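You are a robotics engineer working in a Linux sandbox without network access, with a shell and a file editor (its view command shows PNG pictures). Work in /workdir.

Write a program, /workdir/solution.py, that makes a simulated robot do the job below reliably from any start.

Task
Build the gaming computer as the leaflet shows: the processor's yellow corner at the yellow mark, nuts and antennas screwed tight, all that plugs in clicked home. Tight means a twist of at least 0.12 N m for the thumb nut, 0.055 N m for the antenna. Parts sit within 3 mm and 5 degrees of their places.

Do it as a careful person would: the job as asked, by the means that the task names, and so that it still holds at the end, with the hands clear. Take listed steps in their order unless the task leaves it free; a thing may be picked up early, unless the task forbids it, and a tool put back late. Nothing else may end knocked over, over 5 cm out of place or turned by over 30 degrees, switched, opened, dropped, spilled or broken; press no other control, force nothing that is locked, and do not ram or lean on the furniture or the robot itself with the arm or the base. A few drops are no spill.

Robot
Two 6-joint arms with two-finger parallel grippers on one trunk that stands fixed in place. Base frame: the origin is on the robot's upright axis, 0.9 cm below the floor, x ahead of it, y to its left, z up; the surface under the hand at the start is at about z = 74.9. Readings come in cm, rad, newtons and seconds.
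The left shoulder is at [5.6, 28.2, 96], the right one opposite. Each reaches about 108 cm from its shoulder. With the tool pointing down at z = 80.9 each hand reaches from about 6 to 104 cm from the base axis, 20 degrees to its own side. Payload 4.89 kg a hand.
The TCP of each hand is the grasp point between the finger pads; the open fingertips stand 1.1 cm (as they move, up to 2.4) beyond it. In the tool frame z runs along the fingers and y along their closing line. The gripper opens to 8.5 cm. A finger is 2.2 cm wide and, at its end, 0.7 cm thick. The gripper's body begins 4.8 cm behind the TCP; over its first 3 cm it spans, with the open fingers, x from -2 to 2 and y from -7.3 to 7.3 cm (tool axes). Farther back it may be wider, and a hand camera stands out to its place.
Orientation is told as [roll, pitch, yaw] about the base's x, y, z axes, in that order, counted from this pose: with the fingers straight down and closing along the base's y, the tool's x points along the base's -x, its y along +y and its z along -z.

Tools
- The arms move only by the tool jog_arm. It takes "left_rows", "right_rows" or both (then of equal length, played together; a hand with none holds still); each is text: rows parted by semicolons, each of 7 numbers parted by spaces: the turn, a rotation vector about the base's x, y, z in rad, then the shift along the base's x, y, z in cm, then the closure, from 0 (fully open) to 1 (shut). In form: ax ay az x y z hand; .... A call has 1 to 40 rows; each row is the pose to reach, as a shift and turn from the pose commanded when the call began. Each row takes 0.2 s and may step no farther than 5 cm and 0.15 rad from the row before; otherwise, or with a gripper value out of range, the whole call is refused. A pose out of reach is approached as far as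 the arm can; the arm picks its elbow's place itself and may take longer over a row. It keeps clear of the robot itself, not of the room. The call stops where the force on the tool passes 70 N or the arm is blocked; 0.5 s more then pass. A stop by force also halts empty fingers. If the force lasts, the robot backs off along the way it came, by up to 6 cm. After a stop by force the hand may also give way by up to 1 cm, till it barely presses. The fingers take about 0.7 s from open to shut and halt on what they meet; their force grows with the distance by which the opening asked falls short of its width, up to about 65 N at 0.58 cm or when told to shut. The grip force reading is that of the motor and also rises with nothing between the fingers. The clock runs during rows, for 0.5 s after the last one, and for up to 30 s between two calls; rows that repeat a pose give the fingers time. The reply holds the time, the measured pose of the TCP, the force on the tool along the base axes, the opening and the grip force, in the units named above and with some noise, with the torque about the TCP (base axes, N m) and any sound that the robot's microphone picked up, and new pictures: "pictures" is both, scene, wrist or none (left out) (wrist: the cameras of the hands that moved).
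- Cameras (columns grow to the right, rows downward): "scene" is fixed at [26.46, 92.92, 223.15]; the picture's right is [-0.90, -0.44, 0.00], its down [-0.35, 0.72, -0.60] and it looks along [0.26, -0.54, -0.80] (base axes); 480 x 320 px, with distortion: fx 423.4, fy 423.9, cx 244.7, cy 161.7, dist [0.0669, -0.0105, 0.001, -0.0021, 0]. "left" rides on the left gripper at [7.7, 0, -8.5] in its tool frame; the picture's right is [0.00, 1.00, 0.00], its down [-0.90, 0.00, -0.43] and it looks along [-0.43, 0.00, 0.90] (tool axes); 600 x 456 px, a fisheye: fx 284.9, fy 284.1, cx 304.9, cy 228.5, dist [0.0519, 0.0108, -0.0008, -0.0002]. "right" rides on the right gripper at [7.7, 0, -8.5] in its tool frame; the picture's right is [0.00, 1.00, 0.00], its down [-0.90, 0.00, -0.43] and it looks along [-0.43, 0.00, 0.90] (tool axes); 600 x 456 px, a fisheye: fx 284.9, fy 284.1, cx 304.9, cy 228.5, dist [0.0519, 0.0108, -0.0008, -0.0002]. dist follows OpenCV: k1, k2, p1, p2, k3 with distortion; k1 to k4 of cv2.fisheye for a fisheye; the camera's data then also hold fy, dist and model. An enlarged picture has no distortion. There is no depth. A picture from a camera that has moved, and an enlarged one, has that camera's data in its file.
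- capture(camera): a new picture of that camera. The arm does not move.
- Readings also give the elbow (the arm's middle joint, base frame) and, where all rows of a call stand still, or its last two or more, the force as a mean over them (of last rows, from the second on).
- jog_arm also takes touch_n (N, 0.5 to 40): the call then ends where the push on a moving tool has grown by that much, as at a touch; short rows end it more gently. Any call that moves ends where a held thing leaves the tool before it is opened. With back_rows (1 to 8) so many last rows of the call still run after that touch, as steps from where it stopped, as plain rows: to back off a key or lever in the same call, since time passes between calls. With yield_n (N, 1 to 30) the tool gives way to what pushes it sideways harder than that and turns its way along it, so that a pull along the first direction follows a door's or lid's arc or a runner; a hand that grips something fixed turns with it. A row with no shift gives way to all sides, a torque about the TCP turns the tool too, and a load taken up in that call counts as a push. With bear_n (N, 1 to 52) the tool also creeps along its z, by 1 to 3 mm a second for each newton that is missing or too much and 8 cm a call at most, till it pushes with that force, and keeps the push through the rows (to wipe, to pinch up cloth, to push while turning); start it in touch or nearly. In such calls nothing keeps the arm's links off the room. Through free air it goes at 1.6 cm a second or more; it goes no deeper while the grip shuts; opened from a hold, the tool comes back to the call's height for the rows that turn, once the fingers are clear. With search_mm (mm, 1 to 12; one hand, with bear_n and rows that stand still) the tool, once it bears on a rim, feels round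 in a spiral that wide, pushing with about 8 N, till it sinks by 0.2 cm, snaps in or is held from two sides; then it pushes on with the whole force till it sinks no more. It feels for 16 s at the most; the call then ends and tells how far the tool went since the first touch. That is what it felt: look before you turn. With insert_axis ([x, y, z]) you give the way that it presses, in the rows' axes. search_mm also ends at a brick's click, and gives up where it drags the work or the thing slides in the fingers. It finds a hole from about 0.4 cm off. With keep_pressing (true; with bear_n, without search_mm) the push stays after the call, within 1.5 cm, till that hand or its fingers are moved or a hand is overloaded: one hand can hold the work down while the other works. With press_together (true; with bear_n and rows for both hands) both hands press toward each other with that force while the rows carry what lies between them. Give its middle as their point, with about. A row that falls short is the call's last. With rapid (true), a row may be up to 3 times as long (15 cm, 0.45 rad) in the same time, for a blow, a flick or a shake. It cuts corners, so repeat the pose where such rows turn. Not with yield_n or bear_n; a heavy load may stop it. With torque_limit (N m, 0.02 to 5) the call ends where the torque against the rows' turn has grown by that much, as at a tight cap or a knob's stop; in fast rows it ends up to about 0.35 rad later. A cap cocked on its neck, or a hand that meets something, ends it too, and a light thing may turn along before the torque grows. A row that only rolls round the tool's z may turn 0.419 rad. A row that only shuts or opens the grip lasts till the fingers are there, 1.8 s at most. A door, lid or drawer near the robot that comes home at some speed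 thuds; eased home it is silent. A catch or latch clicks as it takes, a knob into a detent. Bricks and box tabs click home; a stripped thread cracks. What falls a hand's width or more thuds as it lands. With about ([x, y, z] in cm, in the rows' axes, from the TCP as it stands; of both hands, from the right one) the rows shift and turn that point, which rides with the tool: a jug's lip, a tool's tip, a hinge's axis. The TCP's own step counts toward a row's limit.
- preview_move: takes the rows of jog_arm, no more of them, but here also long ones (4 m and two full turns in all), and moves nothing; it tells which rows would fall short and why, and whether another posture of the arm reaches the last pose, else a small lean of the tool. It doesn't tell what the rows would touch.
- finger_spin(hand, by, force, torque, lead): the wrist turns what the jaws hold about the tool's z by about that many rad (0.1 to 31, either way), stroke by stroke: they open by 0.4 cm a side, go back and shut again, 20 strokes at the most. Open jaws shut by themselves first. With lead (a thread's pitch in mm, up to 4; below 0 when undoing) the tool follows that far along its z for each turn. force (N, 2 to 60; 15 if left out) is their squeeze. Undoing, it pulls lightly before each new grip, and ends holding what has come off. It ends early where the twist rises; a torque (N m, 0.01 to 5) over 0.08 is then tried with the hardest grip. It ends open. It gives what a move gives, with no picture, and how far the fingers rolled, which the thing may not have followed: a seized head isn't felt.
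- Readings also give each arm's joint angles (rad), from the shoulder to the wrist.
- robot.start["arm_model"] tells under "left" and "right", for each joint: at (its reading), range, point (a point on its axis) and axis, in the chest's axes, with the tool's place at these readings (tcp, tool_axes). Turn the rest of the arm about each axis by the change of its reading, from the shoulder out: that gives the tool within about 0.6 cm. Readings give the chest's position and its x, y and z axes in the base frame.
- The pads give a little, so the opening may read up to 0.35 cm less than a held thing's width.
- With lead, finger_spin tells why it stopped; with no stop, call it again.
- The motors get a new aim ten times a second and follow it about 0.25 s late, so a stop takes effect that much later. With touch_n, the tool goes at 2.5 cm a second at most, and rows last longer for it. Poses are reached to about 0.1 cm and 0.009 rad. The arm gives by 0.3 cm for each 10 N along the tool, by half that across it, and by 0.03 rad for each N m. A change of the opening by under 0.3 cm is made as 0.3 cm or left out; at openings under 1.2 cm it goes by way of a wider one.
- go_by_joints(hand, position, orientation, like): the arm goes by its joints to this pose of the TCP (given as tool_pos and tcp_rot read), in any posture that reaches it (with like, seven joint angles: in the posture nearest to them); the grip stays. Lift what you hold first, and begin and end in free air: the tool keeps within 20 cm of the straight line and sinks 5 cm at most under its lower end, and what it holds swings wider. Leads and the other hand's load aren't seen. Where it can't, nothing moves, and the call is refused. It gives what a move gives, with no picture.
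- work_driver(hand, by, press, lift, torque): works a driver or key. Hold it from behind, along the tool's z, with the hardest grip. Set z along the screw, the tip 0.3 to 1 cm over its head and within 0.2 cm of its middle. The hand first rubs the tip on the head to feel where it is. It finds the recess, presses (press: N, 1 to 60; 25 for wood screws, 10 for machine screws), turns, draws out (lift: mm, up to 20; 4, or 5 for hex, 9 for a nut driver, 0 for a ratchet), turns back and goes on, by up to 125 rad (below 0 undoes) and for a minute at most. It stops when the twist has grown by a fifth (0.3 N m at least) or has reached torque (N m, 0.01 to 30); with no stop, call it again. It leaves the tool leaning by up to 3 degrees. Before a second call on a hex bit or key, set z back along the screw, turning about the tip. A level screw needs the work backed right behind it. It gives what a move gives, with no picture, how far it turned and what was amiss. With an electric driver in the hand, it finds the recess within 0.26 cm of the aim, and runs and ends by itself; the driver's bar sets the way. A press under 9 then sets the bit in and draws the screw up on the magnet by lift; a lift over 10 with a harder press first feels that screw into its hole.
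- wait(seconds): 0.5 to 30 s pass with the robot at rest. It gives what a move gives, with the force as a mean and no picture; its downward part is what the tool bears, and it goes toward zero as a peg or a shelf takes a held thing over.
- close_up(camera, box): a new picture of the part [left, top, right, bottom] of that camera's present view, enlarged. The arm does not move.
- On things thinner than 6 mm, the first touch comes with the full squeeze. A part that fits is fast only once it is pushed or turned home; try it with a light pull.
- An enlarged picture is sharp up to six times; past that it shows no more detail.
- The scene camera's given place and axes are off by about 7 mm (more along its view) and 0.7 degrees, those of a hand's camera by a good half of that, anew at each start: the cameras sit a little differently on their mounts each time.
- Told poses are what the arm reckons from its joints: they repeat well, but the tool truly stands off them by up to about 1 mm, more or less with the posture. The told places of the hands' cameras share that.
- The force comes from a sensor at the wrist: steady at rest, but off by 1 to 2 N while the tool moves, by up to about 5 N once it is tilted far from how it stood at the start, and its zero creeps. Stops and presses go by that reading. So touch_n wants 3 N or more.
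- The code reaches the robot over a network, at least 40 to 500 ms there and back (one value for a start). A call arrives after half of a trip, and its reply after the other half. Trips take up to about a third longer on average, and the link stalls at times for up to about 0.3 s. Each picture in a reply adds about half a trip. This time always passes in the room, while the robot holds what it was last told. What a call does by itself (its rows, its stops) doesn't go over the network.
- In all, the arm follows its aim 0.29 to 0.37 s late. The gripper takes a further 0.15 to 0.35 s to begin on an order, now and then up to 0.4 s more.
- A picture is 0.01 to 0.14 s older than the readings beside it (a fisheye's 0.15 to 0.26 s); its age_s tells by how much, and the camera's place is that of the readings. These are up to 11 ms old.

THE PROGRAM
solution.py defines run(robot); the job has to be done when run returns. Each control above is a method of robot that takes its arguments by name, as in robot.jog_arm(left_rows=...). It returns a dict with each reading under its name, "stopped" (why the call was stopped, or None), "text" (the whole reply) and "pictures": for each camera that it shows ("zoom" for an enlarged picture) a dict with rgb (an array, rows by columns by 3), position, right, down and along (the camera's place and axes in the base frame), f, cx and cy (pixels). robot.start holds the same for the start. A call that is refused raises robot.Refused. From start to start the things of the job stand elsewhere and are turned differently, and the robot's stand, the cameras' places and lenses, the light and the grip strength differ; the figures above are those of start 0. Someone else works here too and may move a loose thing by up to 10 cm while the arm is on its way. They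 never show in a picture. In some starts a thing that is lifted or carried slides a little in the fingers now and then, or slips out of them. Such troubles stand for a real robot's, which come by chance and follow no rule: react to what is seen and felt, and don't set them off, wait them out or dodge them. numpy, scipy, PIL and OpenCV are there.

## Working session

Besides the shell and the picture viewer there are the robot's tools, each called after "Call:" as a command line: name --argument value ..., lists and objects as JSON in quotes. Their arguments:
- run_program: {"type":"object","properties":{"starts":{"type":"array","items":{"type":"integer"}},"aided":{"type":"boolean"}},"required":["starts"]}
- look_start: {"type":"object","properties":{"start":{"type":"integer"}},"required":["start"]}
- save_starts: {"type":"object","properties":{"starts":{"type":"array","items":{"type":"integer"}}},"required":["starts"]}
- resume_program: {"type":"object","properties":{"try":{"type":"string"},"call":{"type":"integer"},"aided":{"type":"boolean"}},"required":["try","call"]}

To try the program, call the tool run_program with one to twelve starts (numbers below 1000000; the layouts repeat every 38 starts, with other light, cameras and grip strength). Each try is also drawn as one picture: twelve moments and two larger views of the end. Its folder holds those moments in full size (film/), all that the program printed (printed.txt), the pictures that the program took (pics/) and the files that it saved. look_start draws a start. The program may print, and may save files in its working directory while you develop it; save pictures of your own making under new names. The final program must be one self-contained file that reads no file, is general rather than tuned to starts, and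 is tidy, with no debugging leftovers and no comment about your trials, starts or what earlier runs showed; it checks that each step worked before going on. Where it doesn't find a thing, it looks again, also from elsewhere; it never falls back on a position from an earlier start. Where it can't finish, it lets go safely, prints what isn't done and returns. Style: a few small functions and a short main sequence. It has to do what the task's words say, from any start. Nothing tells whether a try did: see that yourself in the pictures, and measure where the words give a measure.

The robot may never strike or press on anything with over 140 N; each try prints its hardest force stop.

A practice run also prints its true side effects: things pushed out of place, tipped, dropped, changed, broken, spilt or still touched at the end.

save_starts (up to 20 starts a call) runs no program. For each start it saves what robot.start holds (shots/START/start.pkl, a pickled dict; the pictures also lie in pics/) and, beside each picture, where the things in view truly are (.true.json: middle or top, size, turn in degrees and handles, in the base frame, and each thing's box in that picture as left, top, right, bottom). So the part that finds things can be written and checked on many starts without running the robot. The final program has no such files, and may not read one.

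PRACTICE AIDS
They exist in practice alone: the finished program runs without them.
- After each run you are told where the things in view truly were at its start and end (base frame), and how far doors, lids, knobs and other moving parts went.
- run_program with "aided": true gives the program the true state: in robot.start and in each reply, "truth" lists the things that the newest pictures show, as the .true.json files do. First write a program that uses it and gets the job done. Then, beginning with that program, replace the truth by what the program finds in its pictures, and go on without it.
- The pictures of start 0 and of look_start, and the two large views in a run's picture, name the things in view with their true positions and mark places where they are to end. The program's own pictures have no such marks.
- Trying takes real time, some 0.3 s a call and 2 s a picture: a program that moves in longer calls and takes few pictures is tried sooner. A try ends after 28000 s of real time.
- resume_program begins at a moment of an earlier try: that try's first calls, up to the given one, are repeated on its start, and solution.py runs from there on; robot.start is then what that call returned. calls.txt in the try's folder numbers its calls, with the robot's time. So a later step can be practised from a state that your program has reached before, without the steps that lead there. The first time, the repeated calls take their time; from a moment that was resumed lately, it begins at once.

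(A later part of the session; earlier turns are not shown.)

```bash
cd /workdir; cat src/g_bench.py src/h_survey.py
```

```text
# ------------------------------------------------------------------------------------------------------- bench

class Bench:
    """The robot, and what it knows of the things on the table."""

    def __init__(self, robot):
        self.robot, self.arms = robot, [Arm(robot, "left"), Arm(robot, "right")]
        self.frame, self.trays, self.parts, self.things = None, [], [], []

    def other(self, arm):
        return self.arms[arm is self.arms[0]]

    def displaced(self):
        """A tray that has yet to be put back, if any."""
        return next((tray for tray in self.trays if norm(tray.aside) > 2), None)

    def obstacles(self, *but):
        table = box(30, 250, -150, 150, 0, self.frame.pose[2, 3] if self.frame else 0)[None]
        return np.concatenate([table] + [thing.solids for thing in self.things if thing not in but])

    def ground(self, points, *but):
        """The height of the highest known surface at each of these points."""
        solids = self.obstacles(*but)
        offsets = (points[:, None] - solids[:, 0]) * [1, 1, 0]
        under = (abs(dot(offsets[:, :, None], solids[:, 1:])) <= dot(solids[:, 1:], solids[:, 1:])).all(2)
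        return (under * (solids[:, 0, 2] + abs(solids[:, 1:, 2]).sum(1))).max(1)

    def inland(self, points, beyond=0):
        """How far points lie within the stretch of table that the frame and the trays, and so much behind, take up."""
        outline = np.vstack([corners(self.frame.solids)] + [corners(tray.solids) + depth * tray.pose[:3, 1]
                                                            for tray in self.trays for depth in (0, beyond)])
        sides = ConvexHull(outline[:, :2]).equations
        return -(points[..., :2] @ sides[:, :2].T + sides[:, 2]).max(-1)

    def scattered(self, margin):
        """Points all over that stretch of table, so far within it."""
        points = self.frame.pose[:3, 3] + RANDOM.uniform(-1, 1, (1500, 3)) * [25, 45, 0]
        return points[self.inland(points) > margin]

    def move(self, thing, place):
        """Notes a thing's new pose; what sits in it goes along."""
        for part in self.parts:
            if part.holder is thing:
                part.pose = place @ inv(thing.pose) @ part.pose
        thing.pose = place
        for arm in self.arms:
            if arm.load is thing:
                arm.hold = inv(arm.tool) @ place

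    def look(self, arm, points, margin=1.0):
        """An enlarged picture of some points and of so many cm around them."""
        lens = self.robot.start["pictures"][arm.side]
        local = apply(inv(arm.tool @ arm.mount @ arm.lens), points)
        angle = np.arctan2(norm(local[:, :2]), local[:, 2])[:, None]
        pixels = [lens["cx"], lens["cy"]] + lens["f"] * unit(local[:, :2]) * (angle + lens["dist"][0] * angle ** 3)
        border = margin * lens["f"] / norm(local)[:, None]
        size = np.array(lens["rgb"].shape[1::-1])
        low, high = np.clip([(pixels - border).min(0), (pixels + border).max(0)], 0, size)
        half = np.clip((high - low) / 2, max(50, 0.3 * max(high - low)), 220)
        middle = np.clip((low + high) / 2, half, size - half)
        reply = self.robot.close_up(camera=arm.side, box=[int(side) for side in (*middle - half, *middle + half)])
        return View(reply["pictures"]["zoom"], arm, np.concatenate([each.body for each in self.arms]))

    def room(self, arm, tools, enough):
        """How far the arm and its load stay from everything else at each of these poses."""
        solids = arm.solids(tools)
        if arm.load:
            solids = np.concatenate([solids, carry(tools @ arm.hold, arm.load.shape.solids)], 1)
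        return np.minimum(clearance(solids, self.obstacles(arm.load), enough),
                          clearance(solids, self.other(arm).body, 2 * enough) / 2)

    def route(self, arm, goal):
        """A free way to a pose, as straight as can be; None if there is none."""
        ends = arm.posture(np.array([arm.aim, goal]))
        margins = self.room(arm, np.array([arm.aim, goal]), 2.5) - 0.15
        lifts = [(0, 0), (3, 3), (6, 6), (10, 10), (15, 15), (22, 22), *RANDOM.uniform(0, 28, (80, 2))]
        for attempt, lift in enumerate(lifts):
            vias = ends.copy()
            vias[:, 2] += lift
            if attempt > 5:
                vias += RANDOM.normal(size=(2, 6)) * [0.1, 8, 0, 0.2, 0.2, 0.3] * RANDOM.uniform(0, 1.3, (2, 1))
                vias = np.array([vias[0], vias.mean(0) + RANDOM.uniform(0, 1, 6) * [0, -25, 12, 0, 0, 0], vias[1]])
            tools = arm.path([ends[0], *in_reach(vias)[:3 * attempt], ends[1]])
            needed = np.minimum(*(margin + 0.3 * norm((tools - end)[:, :2, 3]) + 3 * gap(tools, end)[1]
                                  for margin, end in zip(margins, (arm.aim, goal))))
            reachable = arm.spare(tools).min() > min(arm.spare(arm.aim), 0) - 1
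            if reachable and (self.room(arm, tools, 2.5) >= np.minimum(needed, 2.4)).all():
                return tools
        return None

    def travel(self, arm, goal):
        tools = self.route(arm, goal)
        if tools is None:
            raise Trouble(f"the {arm.side} arm has no free way")
        stopped = arm.jog([*tools, goal])
        if stopped:
            reached = np.dot((1, 20), gap(tools, arm.tool)).argmin()
            arm.line(tools[max(reached - 3, 0)])
            raise Trouble(f"the {arm.side} arm was stopped on its way: {stopped}", cost=12)
        if np.any(np.greater(gap(arm.tool, goal), (0.15, 0.02))):
            arm.aim = arm.tool

    def park(self, arm):
        aside = pose([42, 52 * arm.sign, 112]) @ DOWN
        if gap(arm.aim, aside)[0] > 1:
            self.travel(arm, aside)

    def viewpoints(self, arm, target, distance, slant):
        """Free poses of the tool from which its camera sees a point from above, past the fingers."""
        count = 500
        lean = unit(RANDOM.normal(size=(count, 3)) * [1, 1, 0]) * slant * RANDOM.random((count, 1)) ** 0.5
        eye = arm.mount[:3, 3] + distance * unit(Z - 0.2 * X)
        tools = pose(target, lean) @ yawed(RANDOM.uniform(-np.pi, np.pi, count)) @ DOWN @ pose(-eye)
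        tools = tools[arm.spare(tools) > 1]
        return tools[self.room(arm, tools, 3) >= 3] if len(tools) else tools


# ------------------------------------------------------------------------------------------------------ survey

FACING = np.arange(-0.75, 0.76, 0.15) - np.pi / 2


def upright(xs, ys, zs, yaws):
    """Upright poses on a grid of places and turns."""
    rows = np.array(np.meshgrid(xs, ys, zs, yaws)).reshape(4, -1).T
    return pose(rows[:, :3], rows[:, 3:] * Z)


def placed(views, shape, guess, sigma, blockers=NOTHING, axes=None):
    """The pose near a guess at which a shape fits the pictures, and the share of its edges that they show.

    sigma: how far it may have shifted along and turned about the axes, by default the base's at its middle."""
    axes = pose(apply(guess, corners(shape.solids).mean(0))) if axes is None else axes
    cameras, local = inv(np.array([view.pose for view in views])), inv(axes) @ guess
    x, share = fit([(view, shape, np.concatenate([view.blockers, blockers])) for view in views],
                   lambda x: cameras @ axes @ pose(x[:3], x[3:]) @ local, np.array(sigma))
    return axes @ pose(x[:3], x[3:]) @ local, share


def found(name, views, shape, guesses, jitter):
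    """The thing at the best of some coarse guesses."""
    poses, scores = search(views, shape, guesses, jitter)
    if scores[0] < 0.9:
        raise Trouble(f"the {name} is not to be seen")
    scale = norm(poses[0, :3, 0])
    return Thing(name, shape, scale, poses[0] @ scaling(1 / scale))


def spread_out(bench, arm, target, distances):
    """Viewpoints at these distances that differ as much as they can."""
    chosen = [arm.aim]
    for distance in distances:
        for stretch in (1, 1.3, 1.7):
            tools = bench.viewpoints(arm, target, distance * stretch, 0.6 * stretch)
            if len(tools) > 5:
                break
        else:
            raise Trouble("the camera finds no place to look from")
        apart = [np.minimum(gap(tools, T)[1], 1.3) + gap(tools @ arm.mount, T @ arm.mount)[0] / 25 for T in chosen]
        chosen.append(tools[np.min(apart, 0).argmax()])
    return sorted(chosen[1:], key=lambda tool: arm.posture(tool)[5])


def adjust(bench, frame_views, pad_views, sigma):
    """Finds where the cameras truly sit, and the frame's pose and size, from pictures of it and of the pads."""
    frame, pads = bench.frame, open_pads()
    marks, pad_marks = corners(FRAME.solids)[::7], corners(pads.solids)

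    def rays(view, shape, guess, points):
        place, share = placed([view], shape, guess, sigma, axes=view.pose if shape is pads else None)
        return unit(apply(inv(view.pose) @ place, points)), 500 * (share > 0.22)

    seen = [rays(view, frame.shape, frame.pose, marks * frame.scale) for view in frame_views]
    seen += [rays(view, pads, view.tool, pad_marks) for view in pad_views]
    spreads = np.r_[2, 2, 2, 0.1, 0.05, [0.3] * 6, [0.007] * 6, [0.05] * 3 * len(frame_views)]

    def unpack(x):
        lenses = dict(zip(bench.arms, pose(x[5:11].reshape(2, 3), x[11:17].reshape(2, 3))))
        return pose(x[:3]) @ frame.pose @ pose(turn=x[3] * Z), frame.scale + x[4], lenses, x[17:].reshape(-1, 3)

    def misses(x):
        place, scale, lenses, arm_errors = unpack(x * spreads)
        points = [apply(place, marks * scale) + error for error in arm_errors]
        points += [apply(view.tool, pad_marks) for view in pad_views]
        return np.hstack([x] + [np.ravel(unit(apply(inv(view.told @ lenses[view.arm]), where)) - ray) * weight
                                for view, where, (ray, weight) in zip(frame_views + pad_views, points, seen)])

    place, scale, lenses, _ = unpack(least_squares(misses, 0 * spreads, loss="soft_l1", f_scale=1.5).x * spreads)
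    bench.frame = bench.things[0] = Thing("frame", FRAME, scale, place)
    for arm in bench.arms:
        arm.lens = lenses[arm]


def calibrate(bench):
    frame_views, pad_views = [], []
    for arm in bench.arms[::-1]:
        bench.park(bench.other(arm))
        for tool in spread_out(bench, arm, bench.frame.centre, (22, 22, 40, 30)):
            bench.travel(arm, tool)
            frame_views.append(bench.look(arm, corners(bench.frame.solids)))
        pad_views.append(bench.look(arm, corners(arm.body[:4])))
        pad_views[-1].blockers = arm.body[:0]
    for sigma in ([0.4, 0.4, 0.5, 0.01, 0.01, 0.01], [0.1, 0.1, 0.1, 0.004, 0.004, 0.004]):
        adjust(bench, frame_views, pad_views, sigma)


def overview(bench, shift):
    """A picture from high above each half of the table."""
    for arm in bench.arms:
        bench.travel(arm, pose(shift + [74, 3 + 25 * arm.sign, 121], -0.2 * Y) @ DOWN)
    return [bench.look(arm, [(x, arm.tool[1, 3] + y, 75) for x, y in ((60, 0), (85, -38), (85, 38), (190, 0))])
            for arm in bench.arms]


def find_tray(bench, view, shape):
    frame, side = bench.frame, view.arm.side
    filled = joined(shape, *(kind.shape.moved(pose(nest)) for _, kind, where, nest, _ in STEPS
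                             if where == side and kind is not GRAPHICS_CARD)).moved(scaling(frame.scale))
    _, y, z = frame.pose[:3, 3]
    guesses = upright(np.arange(62, 102, 2.5), y + view.arm.sign * np.arange(15, 48, 2.5), z, FACING)
    rough = found(side + " tray", [view], filled, guesses, [1, 1, 0, 0, 0, 0.06, 0])
    return Thing(rough.name, shape, frame.scale, placed([view], filled, rough.pose, [0.2, 0.2, 0, 0, 0, 0.01])[0])


def parts_in(trays, frame):
    parts = {}
    for name, kind, side, nest, seat in STEPS:
        parts[name] = Part(name, kind, trays[side], nest, parts["cooler"] if kind is FAN else frame, seat)
    return [*parts.values()]


def survey(bench, views):
    """Finds the frame, the leaflet and the trays with their parts, and where the cameras truly sit."""
    guesses = upright(np.arange(62, 102, 3), np.arange(-33, 40, 3), 74.5, np.arange(0, 2 * np.pi, 0.2))
    bench.frame = found("frame", views, FRAME, guesses, [1.2, 1.2, 0.6, 0, 0, 0.08, 0.03])
    _, y, z = bench.frame.pose[:3, 3]
    guesses = upright(np.arange(88, 130, 3), y + np.arange(-36, 37, 3), z, FACING)
    bench.things = [bench.frame, found("leaflet", views, LEAFLET, guesses, [1.5, 1.5, 0, 0, 0, 0.06, 0.02]),
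                    Thing("room for the trays", hull(55, 115, -75, 75, 0, 11), 1, pose(z * Z))]
    calibrate(bench)
    trays = {view.arm.side: find_tray(bench, view, shape) for view, shape in zip(views, (LEFT_TRAY, RIGHT_TRAY))}
    bench.trays, bench.parts = [*trays.values()], parts_in(trays, bench.frame)
    bench.things[2:] = bench.trays + bench.parts


def look_around(bench):
    for shift in (0 * X, 8 * Z - 8 * X, 10 * Y - 4 * X, -10 * Y - 4 * X):
        try:
            return survey(bench, overview(bench, shift))
        except Trouble as trouble:
            print(f"Looking again: {trouble}")
    raise Trouble("the things of the job were not found")
```

```bash
cd /workdir; cat src/h_track.py src/i_moves.py
```

```text
# ------------------------------------------------------------------------------------------------ keeping track

def judged(bench, views, thing, guess, sigma, axes=None):
    """A score for how well the pictures show a thing near a guess, and its pose there."""
    place, share = placed(views, thing.shape, guess, sigma, bench.obstacles(thing)[1:], axes)
    return share + likeness(views, thing.shape, place[None], 0.05, 900)[0] / 4, place


def watch(bench, views, thing, sigma, least=0.55):
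    """Moves a thing's model onto its pictures, if they show it near where it was."""
    score, place = judged(bench, views, thing, thing.pose, sigma)
    if score < (0.55 if thing is bench.frame else 1.2):
        wide = judged(bench, views, thing, thing.pose, np.multiply(sigma, 4))
        score, place = wide if wide[0] > score + 0.12 else (score, place)
    thing.lost = score < least
    if thing.lost:
        raise Trouble(f"the {thing.name} is not where it was")
    bench.move(thing, place)


def watch_frame(bench, arm, doubt, *close):
    """Sees where the frame is now, in a picture of all of it and in any closer ones."""
    views = [*close, bench.look(arm, corners(bench.frame.solids))]
    watch(bench, views, bench.frame, [doubt, doubt, 0.02, 0, 0, doubt / 15], least=0.15 if close else 0.33)


def in_grip(bench, arm, view, guess, doubt):
    """The score and pose of the held part near a guess; it can shift and turn along the pads."""
    return judged(bench, [view], arm.load, guess, doubt * np.array([1, 0.1, 1, 0.05, 0.25, 0.05]), arm.pads)


def side_view(bench, arm):
    """A picture of the held part from the other hand, as squarely on the pads as can be; else from its own."""
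    part, other, radius = arm.load, bench.other(arm), 0.55 * norm(arm.load.size) + 2
    tools = np.concatenate([bench.viewpoints(other, part.centre, distance, 1.3) for distance in (26, 36, 52)])
    points, body = apply(part.pose, part.shape.skin[::3, 0]), arm.body
    merits = [abs(unit(eye - part.centre) @ arm.tool[:3, 1]) - hidden(points, eye, body).mean()
              - norm(eye - part.centre) / 100 for eye in (tools @ other.mount)[:, :3, 3]]
    other.opening = WIDEST
    for tool in tools[np.argsort(merits)[::-1][:4]]:
        try:
            bench.travel(other, tool)
            return bench.look(other, [part.centre], radius)
        except Trouble:
            continue
        finally:
            bench.park(other)
    return bench.look(arm, [part.centre], radius)


def seen_from_aside(bench, arm):
    """The pose of the held part as a side view shows it."""
    part, view, sigma = arm.load, side_view(bench, arm), [0.12, 0.03, 0.12, 0.005, 0.02, 0.005]
    slid = RANDOM.uniform(-1, 1, (20000, 6)) * [4, 0, 3, 0, 1.6, 0] * RANDOM.uniform(0.2, 1, (20000, 1))
    guesses = arm.pads @ about(0 * X, slid) @ inv(arm.pads) @ part.pose
    guess = search([view], part.shape, guesses, [0.4, 0.05, 0.4, 0, 0.08, 0, 0], axes=arm.pads)[0][0]
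    here, there = (judged(bench, [view], part, T, sigma, arm.pads) for T in (part.pose, guess))
    score, place = there if there[0] > here[0] + 0.1 else here
    if score < 0.45:
        raise Trouble("it is not to be made out in the fingers")
    place = pose(arm.tool[:3, 1] * (arm.tool[:3, 1] @ (part.centre - apply(place, part.middle)))) @ place
    return place if np.any(np.greater(gap(place, part.pose), (0.25, 0.015))) else part.pose


def watch_load(bench, arm):
    """Sees how the part lies between the pads; returns how well the hand's own camera shows it."""
    part = arm.load
    view = bench.look(arm, corners(part.solids), 2.5)
    score, place = in_grip(bench, arm, view, part.pose, 0.1)
    end_on = part.size[2] > 4 and abs(unit(part.centre - view.pose[:3, 3]) @ part.pose[:3, 2]) > 0.985
    if score < 0.75 or end_on or part.tries:
        guess = seen_from_aside(bench, arm)
        score, place = in_grip(bench, arm, view, guess, 0.05)
        place = place if score > 0.4 and np.all(np.less(gap(place, guess), (0.3, 0.03))) else guess
    bench.move(part, place)
    if np.any(np.greater(gap(arm.grip.tool, inv(arm.hold)), (0.4, 0.1))):
        arm.grip = replace(arm.grip, tool=inv(arm.hold))
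        raise Trouble("it has slid in the fingers", cost=2)
    return score


def check_corner(views, part):
    """Makes sure at which corner the processor has its yellow mark."""
    if part.kind is PROCESSOR:
        places = part.pose @ yawed([0, np.pi])
        here, opposite = likeness(views, PROCESSOR_MARK.moved(scaling(part.scale)), places, 0.05)
        if opposite > here + 1.2:
            part.pose = places[1]
            raise Trouble("its yellow corner lies the other way")


def views_of(bench, point, radius, distances):
    """Pictures of all within a radius of a point, from these distances and from different sides."""
    arm, views = min(bench.arms, key=lambda each: norm(each.base - point)), []
    bench.park(bench.other(arm))
    for tool in spread_out(bench, arm, point, distances):
        bench.travel(arm, tool)
        if not arm.load and arm.opening < WIDEST:
            arm.jaws(WIDEST)
        views.append(bench.look(arm, [point], radius))
    return views


def refind(bench, holder):
    """Finds the frame or a tray anew, with all that is in it."""
    views, span, foot = views_of(bench, holder.centre, 24, (42,)), np.arange(-12, 13, 2), holder.pose[:3, 3]
    shape = joined(holder.shape, *(part.shape.moved(inv(holder.pose) @ part.pose) for part in bench.parts
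                                   if part.holder is holder and not part.lost))
    guesses = pose(foot) @ upright(span, span, 0, np.arange(-5, 6) * 0.15) @ pose(-foot) @ holder.pose
    places, scores = search(views, shape, guesses, [1, 1, 0, 0, 0, 0.06, 0])
    if scores[0] < 0.9:
        raise Trouble(f"the {holder.name} is not to be seen")
    bench.move(holder, placed(views, shape, places[0], [0.2, 0.2, 0, 0, 0, 0.01])[0])
    holder.lost = False


def resting(part):
    """The part on each of the sides that it can rest on, with its middle over the origin."""
    turns = pose(turn=np.pi / 2 * np.array([0 * X, X, 2 * X, -X, Y, -Y])) @ pose(-part.middle)
    heights = abs(turns[:, 2, :3]) @ part.size
    steady = (heights < 2.4 * heights.min()) & (np.arange(6) < (3 if part.kind.torque else 6)) | (np.arange(6) == 0)
    return (pose(np.outer(heights / 2, Z)) @ turns)[steady]


def dropped(bench, part, places):
    """These poses of a part, each let down onto the known surfaces and leaned till it lies low."""
    low, cell, span = places[:, :3, 3].mean(0) - 25, 0.25, np.arange(200)
    relief = np.array([bench.ground(low + cell * (column * X + np.outer(span, Y)), part) for column in span])
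    points = part.shape.edges[np.linspace(0, len(part.shape.edges) - 1, 50).astype(int), 0] - part.middle
    middles, turns = places[:, :3] @ np.r_[part.middle, 1], places @ pose(part.middle)
    turns[:, :3, 3], middles[:, 2] = 0, np.inf
    for lean in (0, 0.3, 0.3, 0.3, 0.2, 0.2, 0.2, 0.1, 0.1, 0.1):
        leaned = pose(turn=lean * RANDOM.normal(size=middles.shape) * [1, 1, 0]) @ turns
        x, y, z = np.tensordot(leaned[:, :3, :3], points, (2, 1)).swapaxes(0, 1)
        columns, rows = ((middles[:, :2] - low[:2]).T[..., None] + [x, y]) / cell + 0.5
        heights = (relief[columns.astype(int), rows.astype(int)] - z).max(1)
        lower = heights < middles[:, 2]
        turns[lower], middles[lower, 2] = leaned[lower], heights[lower]
    return pose(middles) @ turns @ pose(-part.middle)


def spot(bench, views, part, middle, radius):
    """The likeliest pose of a part that rests somewhere near a point."""
    step = np.clip(np.sort(part.size)[1] / 3, 0.9, 1.8)
    span = np.arange(-radius, radius + step, step)
    guesses = upright(middle[0] + span, middle[1] + span, 0, np.arange(24) * np.pi / 12)
    guesses = guesses[norm(guesses[:, :2, 3] - middle[:2]) < radius, None] @ resting(part)
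    guesses = dropped(bench, part, guesses.reshape(-1, 4, 4))
    return search(views, part.shape, guesses, [step / 2, step / 2, 0.3, 0.15, 0.15, 0.12, 0], 7200)[0][0]


def sharpen(bench, views, part, guess):
    """The score and pose of the best fit near a rough guess, or near a turn of it that takes up the same room."""
    turns = Rotation.create_group("O").as_rotvec()
    turns = about(part.middle, np.c_[0 * turns, turns][np.argsort(norm(turns))])
    alike = (abs(np.log(abs(turns[:, :3, :3]) @ part.size / part.size)) < 0.05).all(1)
    steady, fits = ((guess @ turns)[:, 2, :3] @ resting(part)[:, 2, :3].T).max(1), []
    for turn in turns[alike & (steady > steady[0] - 0.1)]:
        rough = search(views, part.shape, (guess @ turn)[None], [0.4, 0.4, 0.3, 0.07, 0.07, 0.05, 0], 600)[0][0]
        tries = [judged(bench, views, part, T, [0.3, 0.3, 0.3, 0.05, 0.05, 0.05], T @ pose(part.middle))
                 for T in (rough, guess @ turn)]
        fits.append(max(tries, key=lambda each: each[0]))
    return max(fits, key=lambda each: each[0] + 0.05 * (each is fits[0]))


def views_for(bench, part, point, radius, distance):
    """Two pictures in which to look for a part, with the others of its colour left out."""
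    views = views_of(bench, point, radius + norm(part.size) / 2, (distance, distance))
    twins = [other.solids for other in bench.parts if norm(other.tint - part.tint) < 0.25 and other is not part]
    for view in views:
        view.blockers = np.concatenate([view.blockers, *twins])
    return views


def stayed(part, place):
    return norm(apply(place, part.middle) - part.centre) < 0.5 and place[:3, 2] @ part.pose[:3, 2] > 0.998


def best_find(bench, part, middle):
    """The score and pose of what looks most like a part around a point."""
    views = views_for(bench, part, middle, 11, 36)
    score, place = judged(bench, views, part, part.pose, [0.3, 0.3, 0.2, 0.03, 0.03, 0.03])
    if score < 1:
        elsewhere = sharpen(bench, views, part, spot(bench, views, part, middle, 13))
        score, place = elsewhere if elsewhere[0] > score + 0.12 else (score, place)
    if score > 0.4:
        score, place = sharpen(bench, views_for(bench, part, apply(place, part.middle), 1.5, 21), part, place)
    return score + 0.35 * (score > 0.55 and stayed(part, place)), place


def locate(bench, part):
    """Finds a part: first where it was, then ever farther off."""
    if part.holder:
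        refind(bench, part.holder)
    table = bench.frame.pose[2, 3]
    last = np.r_[part.centre[:2], table + 2]
    others = upright(np.arange(66, 112, 15), np.arange(-64, 65, 16), table + 2, 0)[:, :3, 3]
    others = sorted(others[bench.inland(others, 20) > -4], key=lambda point: norm(point - last))
    finds = []
    for middle in [last, *others]:
        finds.append(best_find(bench, part, middle))
        score, place = max(finds, key=lambda find: find[0])
        if score > max(0.9 - 0.06 * len(finds), part.kind.sure):
            break
    if score < 0.56:
        raise Trouble("it is nowhere to be seen", cost=20)
    settle_on(bench, part, place)


def settle_on(bench, part, place):
    """Notes where a part was found, and in what."""
    if stayed(part, place) and part.holder in bench.trays and part.kind is not GRAPHICS_CARD:
        alike = place @ yawed(np.arange(4) * np.pi / 2)
        part.pose = alike[gap(alike, part.pose)[1].argmin()]
    else:
        end_for_end = part.kind is MEMORY and place[:3, 1] @ part.pose[:3, 1] < 0
        part.pose, part.strayed = place @ part.flip if end_for_end else place, True
        part.holder = bench.frame if part.seated else None
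    part.lost = False


# ---------------------------------------------------------------------------------------------------- planning

@dataclass
class Move:
    """What an arm does next with a part: the grip that it takes, if any, a skill and where that leads."""
    cost: float
    arm: Arm
    grip: Grips
    skill: callable
    goal: tuple


def first_grips(bench, part, arm, grips):
    """The grips by which an arm can take a part where it is, or the one by which it holds it."""
    if part.holder in bench.arms:
        return replace(arm.grip, cost=np.float64(0))[None] if part.holder is arm else grips[:0]
    turns = part.turns if part.kind.torque else part.turns[:1]
    costs = grip_costs(arm, grips, part.pose @ turns, bench.obstacles(part))
    return cheapest(replace(grips, tool=turns[costs.argmin(0)] @ grips.tool), costs)


def seat_costs(bench, part, arm, grips):
    """What the grips cost at the seat, for each turn in which the part fits; the leaflet's turn is preferred."""
    seats = pose(0.2 * Z) @ part.home @ part.turns
    costs = grip_costs(arm, grips, seats, bench.obstacles(part)) + np.where(grips.mounts, 0, np.inf)
    costs[1:] += 0 if part.kind.torque else 3
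    return costs


def mountings(bench, part, starts):
    for arm, grips in starts.items():
        costs = seat_costs(bench, part, arm, grips)
        if np.isfinite(costs).any():
            turn, grip = np.unravel_index(costs.argmin(), costs.shape)
            yield Move(costs.min(), arm, grips[grip], mount, (part.turns[turn],))


def free_places(bench, part):
    """Poses in which a part could stand on the table or on the floor of a tray."""
    points = bench.scattered(2)
    points[:, 2] = bench.ground(points, part)
    points = points[points[:, 2] < bench.frame.pose[2, 3] + 0.6]
    places = pose(points) @ yawed(RANDOM.uniform(-np.pi, np.pi, len(points)))
    x, y, _ = part.size / 2 + 1
    return places[clearance(carry(places, box(-x, x, -y, y, 0.2, 12)[None]), bench.obstacles(part), 0.2) > 0.1][:150]


def relays(bench, part, starts, ends):
    """Setting a part down on its foot where it can be taken anew for mounting."""
    foot = part.shape.solids[part.shape.solids[:, 0, 2].argmin()]
    places = free_places(bench, part)
    if len(places) and 2 * norm(foot[1:3]).min() > 0.12 * part.size[2]:
        obstacles = bench.obstacles(part)
        onward = np.hstack([grip_costs(arm, grips.some(60), places, obstacles) for arm, grips in ends.items()])
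        for arm, grips in starts.items():
            grips = grips.some(60)
            costs = grip_costs(arm, grips, places, obstacles) + onward.min(1, initial=np.inf)[:, None] + 3
            if np.isfinite(costs).any():
                place, grip = np.unravel_index(costs.argmin(), costs.shape)
                yield Move(costs.min(), arm, grips[grip], set_down, (places[place],))


def passing_costs(givers, takers):
    """What it costs to pass a part from each giver's grip to each taker's; infinite where the hands would meet."""
    def swept(grips):
        return np.concatenate([carry(grips.tool @ pose(-back * Z), grips.hands()[:, 4:]) for back in (0, 5)], 1)

    if not len(givers) or not len(takers):
        return np.full((1, len(givers)), np.inf)
    hands = swept(givers)
    room = np.array([clearance(hands, hand, 3) for hand in swept(takers)])
    return np.where(room > 0.7, takers.cost[:, None] + givers.cost + 4 + 0.7 * (3 - room) ** 2, np.inf)


def meeting(bench, part, giver, given, taken):
    """A pose of the part over the table at which both hands can hold it with ease; None if there is none."""
    arms, count = (giver, bench.other(giver)), 8000
    points = RANDOM.uniform([62, -20, 14], [86, 20, 28], (count, 3)) + bench.frame.pose[2, 3] * Z
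    places = pose(points, Rotation.random(count, RANDOM).as_rotvec()) @ pose(-part.middle)
    strain = 0.02 * points[:, 2] + 0.2 * np.maximum(7 - bench.inland(points), 0)
    for arm, grip in zip(arms, (given, taken)):
        strain += (arm.posture(places @ grip.tool)[:, 3:] - [0.6, 0, 0]) ** 2 @ [1, 1.5, 0.08]
        strain[arm.spare(places @ grip.tool) < 5] = np.inf
    places = places[np.argsort(strain)[:min(np.isfinite(strain).sum(), 80)]]
    for place in places:
        a, b = (arm.solids(place @ grip.tool @ pose([0 * Z, -7 * Z]), gripper(grip.width + SLACK))
                for arm, grip in zip(arms, (given, taken)))
        links = np.minimum(clearance(a[:, -7:], b[0], 4), clearance(b[:, -7:], a[0], 4))
        if links.min() >= 4 and clearance(np.concatenate([a, b]), bench.obstacles(part), 3).min() >= 3:
            return place
    return None


def handovers(bench, part, starts, ends):
    """Passing a part to the other hand, which mounts it or passes it back."""
    takers = {arm: grips.some(40) for arm, grips in ends.items()}
    for _ in range(3):
        for arm, grips in starts.items():
            givers, taken = grips.some(60), takers[bench.other(arm)]
            costs = passing_costs(givers, taken)
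            for index in np.argsort(costs, axis=None)[:min(np.isfinite(costs).sum(), 4)]:
                taker, giver = np.unravel_index(index, costs.shape)
                place = meeting(bench, part, arm, givers[giver], taken[taker])
                if place is not None:
                    yield Move(costs[taker, giver], arm, givers[giver], hand_over, (taken[taker], place))
                    break
        between = grips_of(part).some(120)
        takers = {arm: cheapest(between, passing_costs(between, takers[bench.other(arm)].some(12))).some(30)
                  for arm in bench.arms}


def slides(part, place):
    """How a part that rests at a place would slide under pushes at its rim: its poses, and the fingertips' points."""
    middle, points = apply(place, part.middle), corners(carry(place, part.shape.solids))
    outline = points[ConvexHull(points[:, :2]).vertices]
    outline[:, 2] = middle[2] = max(middle[2] + 0.1, points[:, 2].max() - 2)
    spread_squared, shares = dot(outline - middle, outline - middle).max() * 0.9, np.linspace(0, 1, 7)[:, None]
    for start, end in zip(outline, np.roll(outline, -1, 0)):
        inward, length = unit(np.cross(Z, end - start)), norm(end - start)
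        contacts = np.linspace(0.8, length - 0.8, int(length / 3) + 2) if length > 2.5 else ()
        for along, slant, distance in itertools.product(contacts, (-0.3, 0, 0.3), (1, 2.2, 3.5)):
            contact, force = start + along * unit(end - start), apply(yawed(slant), inward)
            rate = np.cross(contact - middle, force)[2] / spread_squared + 1e-6
            motion = about(middle + np.cross(Z, force) / rate, shares * np.r_[0 * Z, rate * distance * Z])
            tips = carry(motion, np.array([[contact - 0.8 * inward]]))[:, 0, 0]
            yield motion @ place, np.vstack([contact - 2.2 * inward, tips])


def reach_left(arms, grips, places):
    """How much reach the best of the grips leaves at each place."""
    tools = (places[:, None] @ grips.tool).reshape(-1, 4, 4)
    return np.max([arm.spare(pose(3 * Z) @ tools).reshape(len(places), -1).max(1) for arm in arms], 0)


def slides_freely(bench, thing, places, *but):
    room = clearance(carry(places[::3], thing.shape.solids), bench.obstacles(thing, *but)[1:], 0.4)
    return room[1:].min() > min(room[0], 0.2) - 0.15 and bench.inland(apply(places[-1], thing.middle), 30) > 2


def pushes(bench, part, places, tips):
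    """The move that pushes a part through these poses, if there is room and reach for it."""
    obstacles = bench.obstacles(part)
    for arm in bench.arms if slides_freely(bench, part, places) else ():
        grips = pokes()[(arm.spare(pose(tips[0] + 3 * Z) @ pokes().tool) > 0)]
        grips = cheapest(grips, grip_costs(arm, grips, pose(tips[-1:]), obstacles))
        beside = np.concatenate([obstacles, carry(places[0], part.shape.solids)])
        grips = cheapest(grips, grip_costs(arm, grips, pose(tips[:1]), beside))
        grips = cheapest(grips, grip_costs(arm, grips, pose(tips[4:5]), obstacles))
        if len(grips):
            return [Move(0, arm, None, shove, (0, pose(tips) @ grips.tool[grips.cost.argmin()], places[-1]))]
    return []


def swivels(bench, part, place):
    """Pinching a part that rests at a place askew, with jaws that come wide open, and turning it toward the arm."""
    grips = grips_of(part)[from_above(place @ grips_of(part).tool)]
    obstacles = np.concatenate([bench.obstacles(part), carry(place, part.shape.solids)])
    for arm, angle in itertools.product(bench.arms, (0.05, -0.05, 0.18, -0.18, 0.3, -0.3, 0.42, -0.42)):
        places = about((place @ grips.tool)[:, :3, 3], np.r_[0 * Z, angle * Z]) @ place
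        wide = replace(grips, tool=places @ grips.tool, width=np.minimum(grips.width + 9 * abs(angle), WIDEST - 0.2))
        costs = grip_costs(arm, wide, np.eye(4)[None], obstacles)[0] + 30 * angle ** 2 + 8 * abs(angle) / grips.bite
        if np.isfinite(costs).any():
            grip, steps = wide[costs.argmin()], np.arange(0, abs(angle) + 0.3, 0.08)
            motion = about(grip.tool[:3, 3], np.outer(steps, np.r_[0 * Z, np.sign(angle) * Z]))
            free = np.isfinite(grip_costs(arm, grip[None], motion, bench.obstacles(part)))
            motion = motion[:np.append(free, False).argmin()]
            if len(motion) > 3 and slides_freely(bench, part, motion @ place):
                opening = min(grip.width + SLACK, WIDEST)
                yield Move(costs.min(), arm, None, shove, (opening, motion @ grip.tool, motion[-1] @ place))


def shoves(bench, part):
    """The first of a few shoves along the table after which a hand can take the part, or else comes nearest to it."""
    grips = grips_of(part)[from_above(part.pose @ grips_of(part).tool)]
    steep = grips[(part.pose @ grips.tool)[:, 2, 2] > -0.75].some(300)
    beam, best = [(part.pose, None)], np.inf
    for depth in range(6):
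        for place, first in beam:
            for swivel in swivels(bench, part, place):
                best = min(best, swivel.cost + depth)
                yield replace(first or swivel, cost=swivel.cost + depth)
        tries = [(places, tips, first) for place, first in beam for places, tips in slides(part, place)]
        if best < depth + 6 or not tries or not len(steep):
            return
        gains, beam = reach_left(bench.arms, steep, np.array([places[-1] for places, _, _ in tries])), []
        for places, tips, first in (tries[index] for index in np.argsort(-gains)):
            if len(beam) < 10 and all(np.dot(gap(places[-1], other), (1, 7)) > 1.5 for other, _ in beam):
                beam += [(places[-1], first or move) for move in pushes(bench, part, places, tips)]
        yield from (replace(first, cost=30 - depth) for _, first in beam[:1])


def drags(bench, tray, shift):
    """Pulling a tray along the table by one of its empty stands."""
    grips = Grips.of(row for stand in tray.shape.solids[5:]
                     for row in side_grips(stand, norm(stand[1:3]).argmin(), Z, 0.55, 0, True))
    places = pose(np.linspace(0 * Z, shift, 7)) @ tray.pose
    for arm in bench.arms if slides_freely(bench, tray, places, *bench.parts) else ():
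        costs = grip_costs(arm, grips, places[::3], bench.obstacles(tray)).max(0)
        if np.isfinite(costs).any():
            grip = grips[costs.argmin()]
            yield Move(10 + costs.min() / 10, arm, None, drag, (tray, grip.width + SLACK, places @ grip.tool, places[-1]))


def ways_to_free(bench, part):
    """Shoving a part that no hand can take, or pulling the tray beside it away."""
    yield from shoves(bench, part)
    for tray, angle in itertools.product(bench.trays, (0, 0.5, -0.5)):
        away = apply(yawed(angle), tray.centre - part.centre) * [1, 1, 0]
        if 12 < norm(away) < 30 and norm(tray.aside) < 7:
            yield from (replace(move, cost=move.cost + abs(angle)) for move in drags(bench, tray, 4.5 * unit(away)))


def ways_to_seat(bench, part):
    """The first moves of the ways to bring a part into its seat, as far as it pays to look for them."""
    grips = grips_of(part)
    mounting = grips[grips.mounts]
    moves = list(mountings(bench, part, {arm: first_grips(bench, part, arm, mounting) for arm in bench.arms}))
    if not any(move.cost < 7 for move in moves):
        starts = {arm: first_grips(bench, part, arm, grips) for arm in bench.arms}
        ends = {arm: cheapest(mounting, seat_costs(bench, part, arm, mounting)) for arm in bench.arms}
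        moves += relays(bench, part, starts, ends)
        if not any(move.cost < 9 for move in moves):
            moves += handovers(bench, part, starts, ends)
        if not moves and part.holder not in bench.arms and sum(map(len, starts.values())) < 40:
            moves += ways_to_free(bench, part)
    return moves
```

```bash
cd /workdir; cat src/j_skills.py src/k_main.py; cat dev/x_sub.py dev/x_cfg.py
```

```text
# ------------------------------------------------------------------------------------------------------ skills

def hover(bench, arm, tool):
    """Goes to where the hand and its load are clear of all that may stand under a pose."""
    bench.park(bench.other(arm))
    low = corners(carry(tool @ arm.hold, arm.load.shape.solids) if arm.load else carry(tool, gripper(arm.opening)))
    bench.travel(arm, arm.above(tool, max(bench.frame.pose[2, 3] + 12 - low[:, 2].min(), 7)))


def approach(bench, arm, part, grip):
    """Looks at a part twice on the way to just above a grip."""
    arm.opening = grip.width + SLACK
    hover(bench, arm, part.pose @ grip.tool)
    tilt = 0.002 if part.holder else 0.02
    far = bench.look(arm, corners(part.solids), 2)
    watch(bench, [far], part, [0.2, 0.2, 0.03, tilt, tilt, 0.02])
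    tool = part.pose @ grip.tool
    up = unit(Z - tool[:3, 1] * tool[2, 1])
    depth = corners(part.solids)[:, 2].max() - corners(carry(tool, gripper(arm.opening)[:4]))[:, 2].min()
    bench.travel(arm, arm.above(pose(depth * up) @ tool, 2))
    near = bench.look(arm, corners(part.solids))
    watch(bench, [near], part, [0.06, 0.06, 0.04, tilt, tilt, 0.01])
    check_corner([far, near], part)
    arm.line(pose((depth + 0.4) * up) @ part.pose @ grip.tool)


def enter(arm, part, grip):
    """Goes from just outside a grip into it; where the bite is small, until the fingertips touch."""
    goal, shallow = part.pose @ grip.tool, grip.bite < 0.5
    arm.line(goal @ pose(0.2 * shallow * Z), step=0.1 if shallow else 0.4, touch_n=4)
    if gap(arm.tool, goal)[0] > 0.3:
        raise Trouble("the fingers met something on the way to it")


def close_on(arm, part, grip):
    enter(arm, part, grip)
    arm.jaws(grip.width - 0.25 if grip.bite < 0.5 else 0)
    if not arm.holds(grip):
        arm.jaws(max(grip.width, arm.width) + SLACK)
        raise Trouble("the jaws did not get it")
    part.holder, arm.load, arm.grip, arm.hold = arm, part, grip, inv(arm.tool) @ part.pose
    arm.hold[1, 3] -= apply(arm.hold, grip.tool[:3, 3])[1]


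def lift(arm, part, grip):
    try:
        close_on(arm, part, grip)
    finally:
        arm.shift(3 * Z, step=0.6)


def set_down(bench, arm, part, place):
    hover(bench, arm, place @ inv(arm.hold))
    watch_load(bench, arm)
    bench.travel(arm, pose(Z) @ place @ inv(arm.hold))
    arm.shift(-1.3 * Z, step=0.1, touch_n=4)
    if (part.pose - place)[2, 3] > 0.35:
        arm.shift(2 * Z)
        raise Trouble("something lies where it was to be set down")
    arm.let_go(None)
    arm.shift(3 * Z, step=0.8)


def lay_down(bench, arm):
    """Lowers the held part onto the freest spot, however it lies in the fingers, and lets go."""
    points = bench.scattered(6)
    tools = pose(points + 20 * Z) @ DOWN
    room = clearance(carry(pose(points), box(-1, 1, -1, 1, 0, 12)[None]), bench.obstacles(arm.load, *bench.trays)[1:], 15)
    bench.park(bench.other(arm))
    bench.travel(arm, tools[(room * (arm.spare(tools) > 0)).argmax()])
    arm.shift(-20 * Z, step=0.6, touch_n=4)
    arm.let_go(None)
    arm.shift(8 * Z, step=0.8)


def hand_over(bench, giver, part, grip, place):
    taker = bench.other(giver)
    taker.opening = grip.width + SLACK
    bench.park(taker)
    bench.travel(giver, place @ inv(giver.hold))
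    watch_load(bench, giver)
    bench.travel(taker, part.pose @ grip.tool @ pose(-7 * Z))
    watch(bench, [bench.look(taker, corners(part.solids))], part, [0.15, 0.15, 0.15, 0.01, 0.01, 0.01])
    outside = part.pose @ grip.tool @ pose(-6 * Z)
    taker.line(outside)
    try:
        close_on(taker, part, grip)
    except Trouble:
        taker.line(outside)
        raise
    giver.let_go(taker)
    giver.line(giver.aim @ pose(-7 * Z), step=1)


def shove(bench, arm, thing, opening, tools, place):
    """Slides a thing to a place: with the shut fingertips, or pinched between jaws that come open."""
    arm.opening, planned = opening, thing.pose
    hover(bench, arm, tools[0])
    watch(bench, [bench.look(arm, corners(thing.solids), 2)], thing, [0.2, 0.2, 0, 0, 0, 0.02], least=0.35)
    tools = thing.pose @ inv(planned) @ tools
    bench.travel(arm, arm.above(tools[0], 3))
    if arm.line(tools[0], step=0.4, touch_n=4) and gap(arm.tool, tools[0])[0] > 0.25:
        arm.line(arm.above(arm.aim, 4))
        raise Trouble("the fingers met something on the way to it")
    arm.jaws(0)
    if not arm.jog(tools[1:], touch_n=15):
        bench.move(thing, place)
    went = (arm.tool - tools[0])[:3, 3] * [1, 1, 0]
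    arm.jaws(opening)
    arm.shift(-0.6 * unit(went) * (opening == 0))
    arm.line(arm.above(arm.aim, 4))
    thing.holder, thing.lost, thing.aside = None, True, thing.aside + went


def drag(bench, arm, part, tray, *how):
    """Pulls a tray away from a part, which may go along if it leans on it, or back to its place."""
    part.lost = not part.fast
    shove(bench, arm, tray, *how)


def line_up(bench, arm, part, turn):
    """Brings the held part just over the mouth of its seat; a little aside, if it keeps missing that."""
    def over(height):
        return pose((part.kind.mouth + height) * Z) @ part.home @ turn @ inv(arm.hold)

    hover(bench, arm, over(0))
    watch_frame(bench, arm, 0.25)
    seen = watch_load(bench, arm)
    bench.travel(arm, arm.above(over(0), 1.5))
    view = bench.look(arm, corners(part.solids), 2.5)
    watch_frame(bench, arm, 0.06, view)
    if part.base is not bench.frame:
        watch(bench, [view], part.base, [0.07, 0.07, 0, 0, 0, 0.005], least=0)
    score, place = in_grip(bench, arm, view, part.pose, 0.05)
    if score < min(seen - 0.25, 0.4):
        raise Trouble("it has slid in the fingers")
    bench.move(part, place if score > 0.45 else part.pose)
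    arm.line(over(0.8), rest=2)
    arm.aim = arm.tool
    arm.line(pose(0.15 * (part.tries > 1) * unit(RANDOM.normal(size=3) * [1, 1, 0])) @ over(0.4))


def push_in(arm, part):
    """Pushes the held part into its seat, and home if the grip bears that; tells whether it may be let go.

    A tall part that hasn't clicked may stand beside its seat and would topple, so it is given a second try."""
    clicks, kind, light = arm.clicks, part.kind, max(5 + arm.force[2], 3)
    arm.press(light)
    if arm.clicks == clicks and part.offset[1] > kind.mouth - 0.3:
        arm.press(light, circling=0.42 if part.tries else 0.28)
    if arm.clicks == clicks:
        arm.press(22 if kind.clicks else 9)
    height = part.offset[1]
    for force in (37, 52) if kind.clicks and height < kind.rests + 0.15 else ():
        if arm.clicks == clicks and force < 1.3 * arm.squeeze and part.offset[1] > -0.15:
            arm.press(force)
    arm.ease_off()
    doubtful = kind.clicks and part.size[2] > 3 and not part.tries
    return arm.clicks > clicks or height < kind.rests + min(0.03 * part.tries, 0.12) and not doubtful


def mount(bench, arm, part, turn):
    """Puts the held part into its seat."""
    line_up(bench, arm, part, turn)
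    clicks, went_in = arm.clicks, push_in(arm, part)
    part.tries += 1
    if not went_in:
        arm.shift(2.5 * Z, step=0.6)
        if part.strayed and part.tries % 2 == 0:
            bench.move(part, part.pose @ part.flip)
        raise Trouble("it does not go into its seat")
    arm.let_go(bench.frame)
    part.pose, part.fast = part.home @ turn, part.kind.clicks and arm.clicks > clicks
    inspect(bench, arm, part)


def inspect(bench, arm, part):
    """Lifts the hand off a part and, unless that has clicked home, sees whether it is in its seat."""
    depth = corners(part.solids)[:, 2].max() - corners(arm.body[:4])[:, 2].min()
    arm.shift((max(depth, 0) + 0.6) * Z, step=0.8)
    arm.line(arm.above(arm.aim, 1.5))
    if part.fast and part.kind.clicks:
        return
    view = bench.look(arm, corners(part.solids), 3)
    watch_frame(bench, arm, 0.2, view)
    seat = part.pose
    watch(bench, [view], part, [0.08, 0.08, 0.2, 0.025, 0.025, 0.015])
    if not part.seated:
        raise Trouble("it does not sit right")
    part.pose = seat
    check_corner([view], part)
    if not part.kind.clicks and not part.kind.torque:
        part.fast = True


def press_home(bench, part):
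    """Presses on a part in its seat with the shut fingertips; unless it clicks, it is left to be mounted anew."""
    def top():
        return part.home @ pose(part.size[2] * Z)

    costs = {arm: grip_costs(arm, pokes(), top()[None], bench.obstacles(part))[0] for arm in bench.arms}
    arm = min(costs, key=lambda each: costs[each].min())
    if np.isinf(costs[arm].min()):
        raise Trouble("no finger reaches its top")
    tool, clicks, arm.opening = pokes().tool[costs[arm].argmin()], arm.clicks, 0
    hover(bench, arm, top() @ tool)
    watch_frame(bench, arm, 0.2)
    bench.travel(arm, pose(Z) @ top() @ tool)
    for force in (20, 36, 52):
        if arm.clicks == clicks:
            arm.press(force)
    if arm.clicks == clicks:
        arm.shift(-0.35 * Z, step=0.05, rest=4)
    arm.ease_off()
    part.fast = arm.clicks > clicks
    inspect(bench, arm, part)
    if not part.fast:
        part.holder = None


def widest_sweep(bench, part):
    """The arm, the first grip and the angle of the best clockwise stroke about a part on its stud."""
    grips, options = grips_of(part)[grips_of(part).mounts], []
    for arm in bench.arms:
        costs = worst = grip_costs(arm, grips, part.pose @ part.turns, bench.obstacles(part))
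        for steps in range(1, 14):
            worst = np.maximum(worst, np.roll(costs, steps, 0))
            turn, grip = np.unravel_index(worst.argmin(), worst.shape)
            first = replace(grips[grip], tool=part.turns[turn] @ grips.tool[grip])
            options.append((worst.min() + 25 / steps, arm, first, steps * 2 * np.pi / len(part.turns)))
    cost, *sweep = min(options, key=lambda option: option[0])
    if np.isinf(cost):
        raise Trouble("no hand has the room to turn it")
    return sweep


def stroke(arm, part, grip, tools, squeeze):
    """Turns a part through one stroke and goes back with open jaws; returns the twist with which it held."""
    limit, axis = 1.6 * part.kind.torque + 0.07, part.pose[:3, 3]
    arm.jaws(grip.width - squeeze)
    if not arm.holds(grip):
        raise Trouble("the jaws did not get it")
    stopped = arm.jog(pose(-0.08 * Z) @ np.array([*tools[1:], tools[-1], tools[-1]]), torque_limit=limit)
    held, reached = arm.twist(axis), gap(tools, arm.tool)[1].argmin()
    arm.jaws(grip.width + SLACK)
    held -= arm.twist(axis)
    arm.jog([*tools[reached::-1], tools[0]])
    return limit if "torque" in str(stopped) else held


def screw_tight(bench, part):
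    """Turns a part on its stud until it holds against two strokes in a row."""
    part.pose = pose(0.15 * Z) @ part.home
    arm, grip, sweep = widest_sweep(bench, part)
    arm.opening, squeeze, twists, enough = grip.width + SLACK, 0.33, [0], 1.3 * part.kind.torque + 0.03
    hover(bench, arm, part.pose @ grip.tool)
    watch_frame(bench, arm, 0.25)
    bench.travel(arm, pose((grip.bite + 0.8) * Z) @ part.pose @ grip.tool)
    tools = part.pose @ yawed(np.linspace(0, -sweep, int(sweep / 0.12) + 2)) @ grip.tool
    try:
        enter(arm, part, grip)
        while min(twists[-2:]) < enough:
            if len(twists) * sweep > 90:
                raise Trouble("it does not get tight")
            twists.append(stroke(arm, part, grip, tools, squeeze))
            slips = twists[-1] < enough and (max(twists) > 0.05 or len(twists) * sweep > 60)
            squeeze += 0.08 * slips
        part.fast = True
    finally:
        arm.opening = grip.width + SLACK
        inspect(bench, arm, part)


# --------------------------------------------------------------------------------------------------------- job

def perform(bench, part, moves):
    """Carries out the cheapest of these moves."""
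    move = min(moves, key=lambda each: each.cost, default=None)
    if move is None:
        raise Trouble("no way to move it was found")
    if move.grip is not None and part.holder is not move.arm:
        approach(bench, move.arm, part, move.grip)
        lift(move.arm, part, move.grip)
    move.skill(bench, move.arm, part, *move.goal)


def advance(bench, part):
    """Takes a part one move nearer to being fast in its seat, and then puts back what had to make room."""
    lost = [holder for holder in (bench.frame, *bench.trays) if holder.lost]
    if lost:
        refind(bench, lost[0])
    elif part.fast:
        perform(bench, part, drags(bench, bench.displaced(), -bench.displaced().aside))
    elif part.lost and part.holder in bench.arms:
        lay_down(bench, part.holder)
    elif part.lost:
        locate(bench, part)
    elif part.holder is bench.frame and part.kind.torque:
        screw_tight(bench, part)
    elif part.holder is bench.frame and part.kind.clicks:
        press_home(bench, part)
    else:
        perform(bench, part, ways_to_seat(bench, part))


def install(bench, part):
    patience, fumbles = 70, 0
    while not part.fast or bench.displaced():
        if patience < 0:
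            raise Trouble(f"the {part.name} could not be mounted")
        try:
            advance(bench, part)
            patience -= 1
        except (Trouble, bench.robot.Refused) as trouble:
            print(f"Trying the {part.name} again: {trouble}")
            fumbles = fumbles + 1 if part.holder in bench.arms else 0
            part.lost = not 0 < fumbles < 5
            patience -= getattr(trouble, "cost", 4)


def clear_hands(bench):
    for arm in bench.arms:
        try:
            if arm.load:
                lay_down(bench, arm)
            bench.park(arm)
        except (Trouble, bench.robot.Refused) as trouble:
            print(f"Clearing the {arm.side} hand: {trouble}")


def run(robot):
    bench = Bench(robot)
    try:
        look_around(bench)
        for part in bench.parts:
            install(bench, part)
        print("The computer is built.")
    except (Trouble, robot.Refused) as trouble:
        mounted = [part.name for part in bench.parts if part.fast]
        print(f"Stopped: {trouble}. Not done:", ", ".join(step[0] for step in STEPS if step[0] not in mounted))
    clear_hands(bench)
DR=np.random.default_rng(0); DROP=set(); SUB=set()
@wrap
def _look_around(old,b):
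    global DR
    DR=np.random.default_rng(int(abs(sum(b.robot.start['left_tool_pos']))*100)); old(b)
    SUB.update(ALWAYS); 
    for group in DROPS: DROP.add(str(DR.choice(group)))
    SUB.update(DROP)
    if any('nut' in n or 'fan' in n for n in SUB): SUB.update(['cooler'])
    if 'cooler' in SUB: SUB.add('processor')
@wrap
def _install(old,b,p):
    if p.name not in SUB: return
    FINDS[0]=0
    try: old(b,p)
    except Trouble as e: log('TROUBLE',N[0],'GAVE UP'); clear_hands(b)
FINDS=[0]
@wrap
def _best_find(old,*a):
    FINDS[0]+=1
    if FINDS[0]>9: raise Trouble('too many looks',cost=100)
    return old(*a)
_travel=Bench.travel
def travel(b,arm,goal):
    if arm.load and arm.load.name in DROP:
        DROP.remove(arm.load.name); tools=b.route(arm,goal); i=DR.integers(min(len(tools),12)); log('DROP at',i,len(tools))
        arm.jog(tools[:i+1]); arm.opening=arm.width+1; arm.jog([*tools,goal,goal,goal,goal][i:i+5])
    _travel(b,arm,goal)
Bench.travel=travel
ALWAYS=['graphics card']
DROPS=[['processor'],['cooler','first thumb nut'],['first fan','heat sink'],['second memory stick','power module','sound card'],['purple drive','orange drive','teal drive'],['flash key','first antenna']]
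CAP=3000
```

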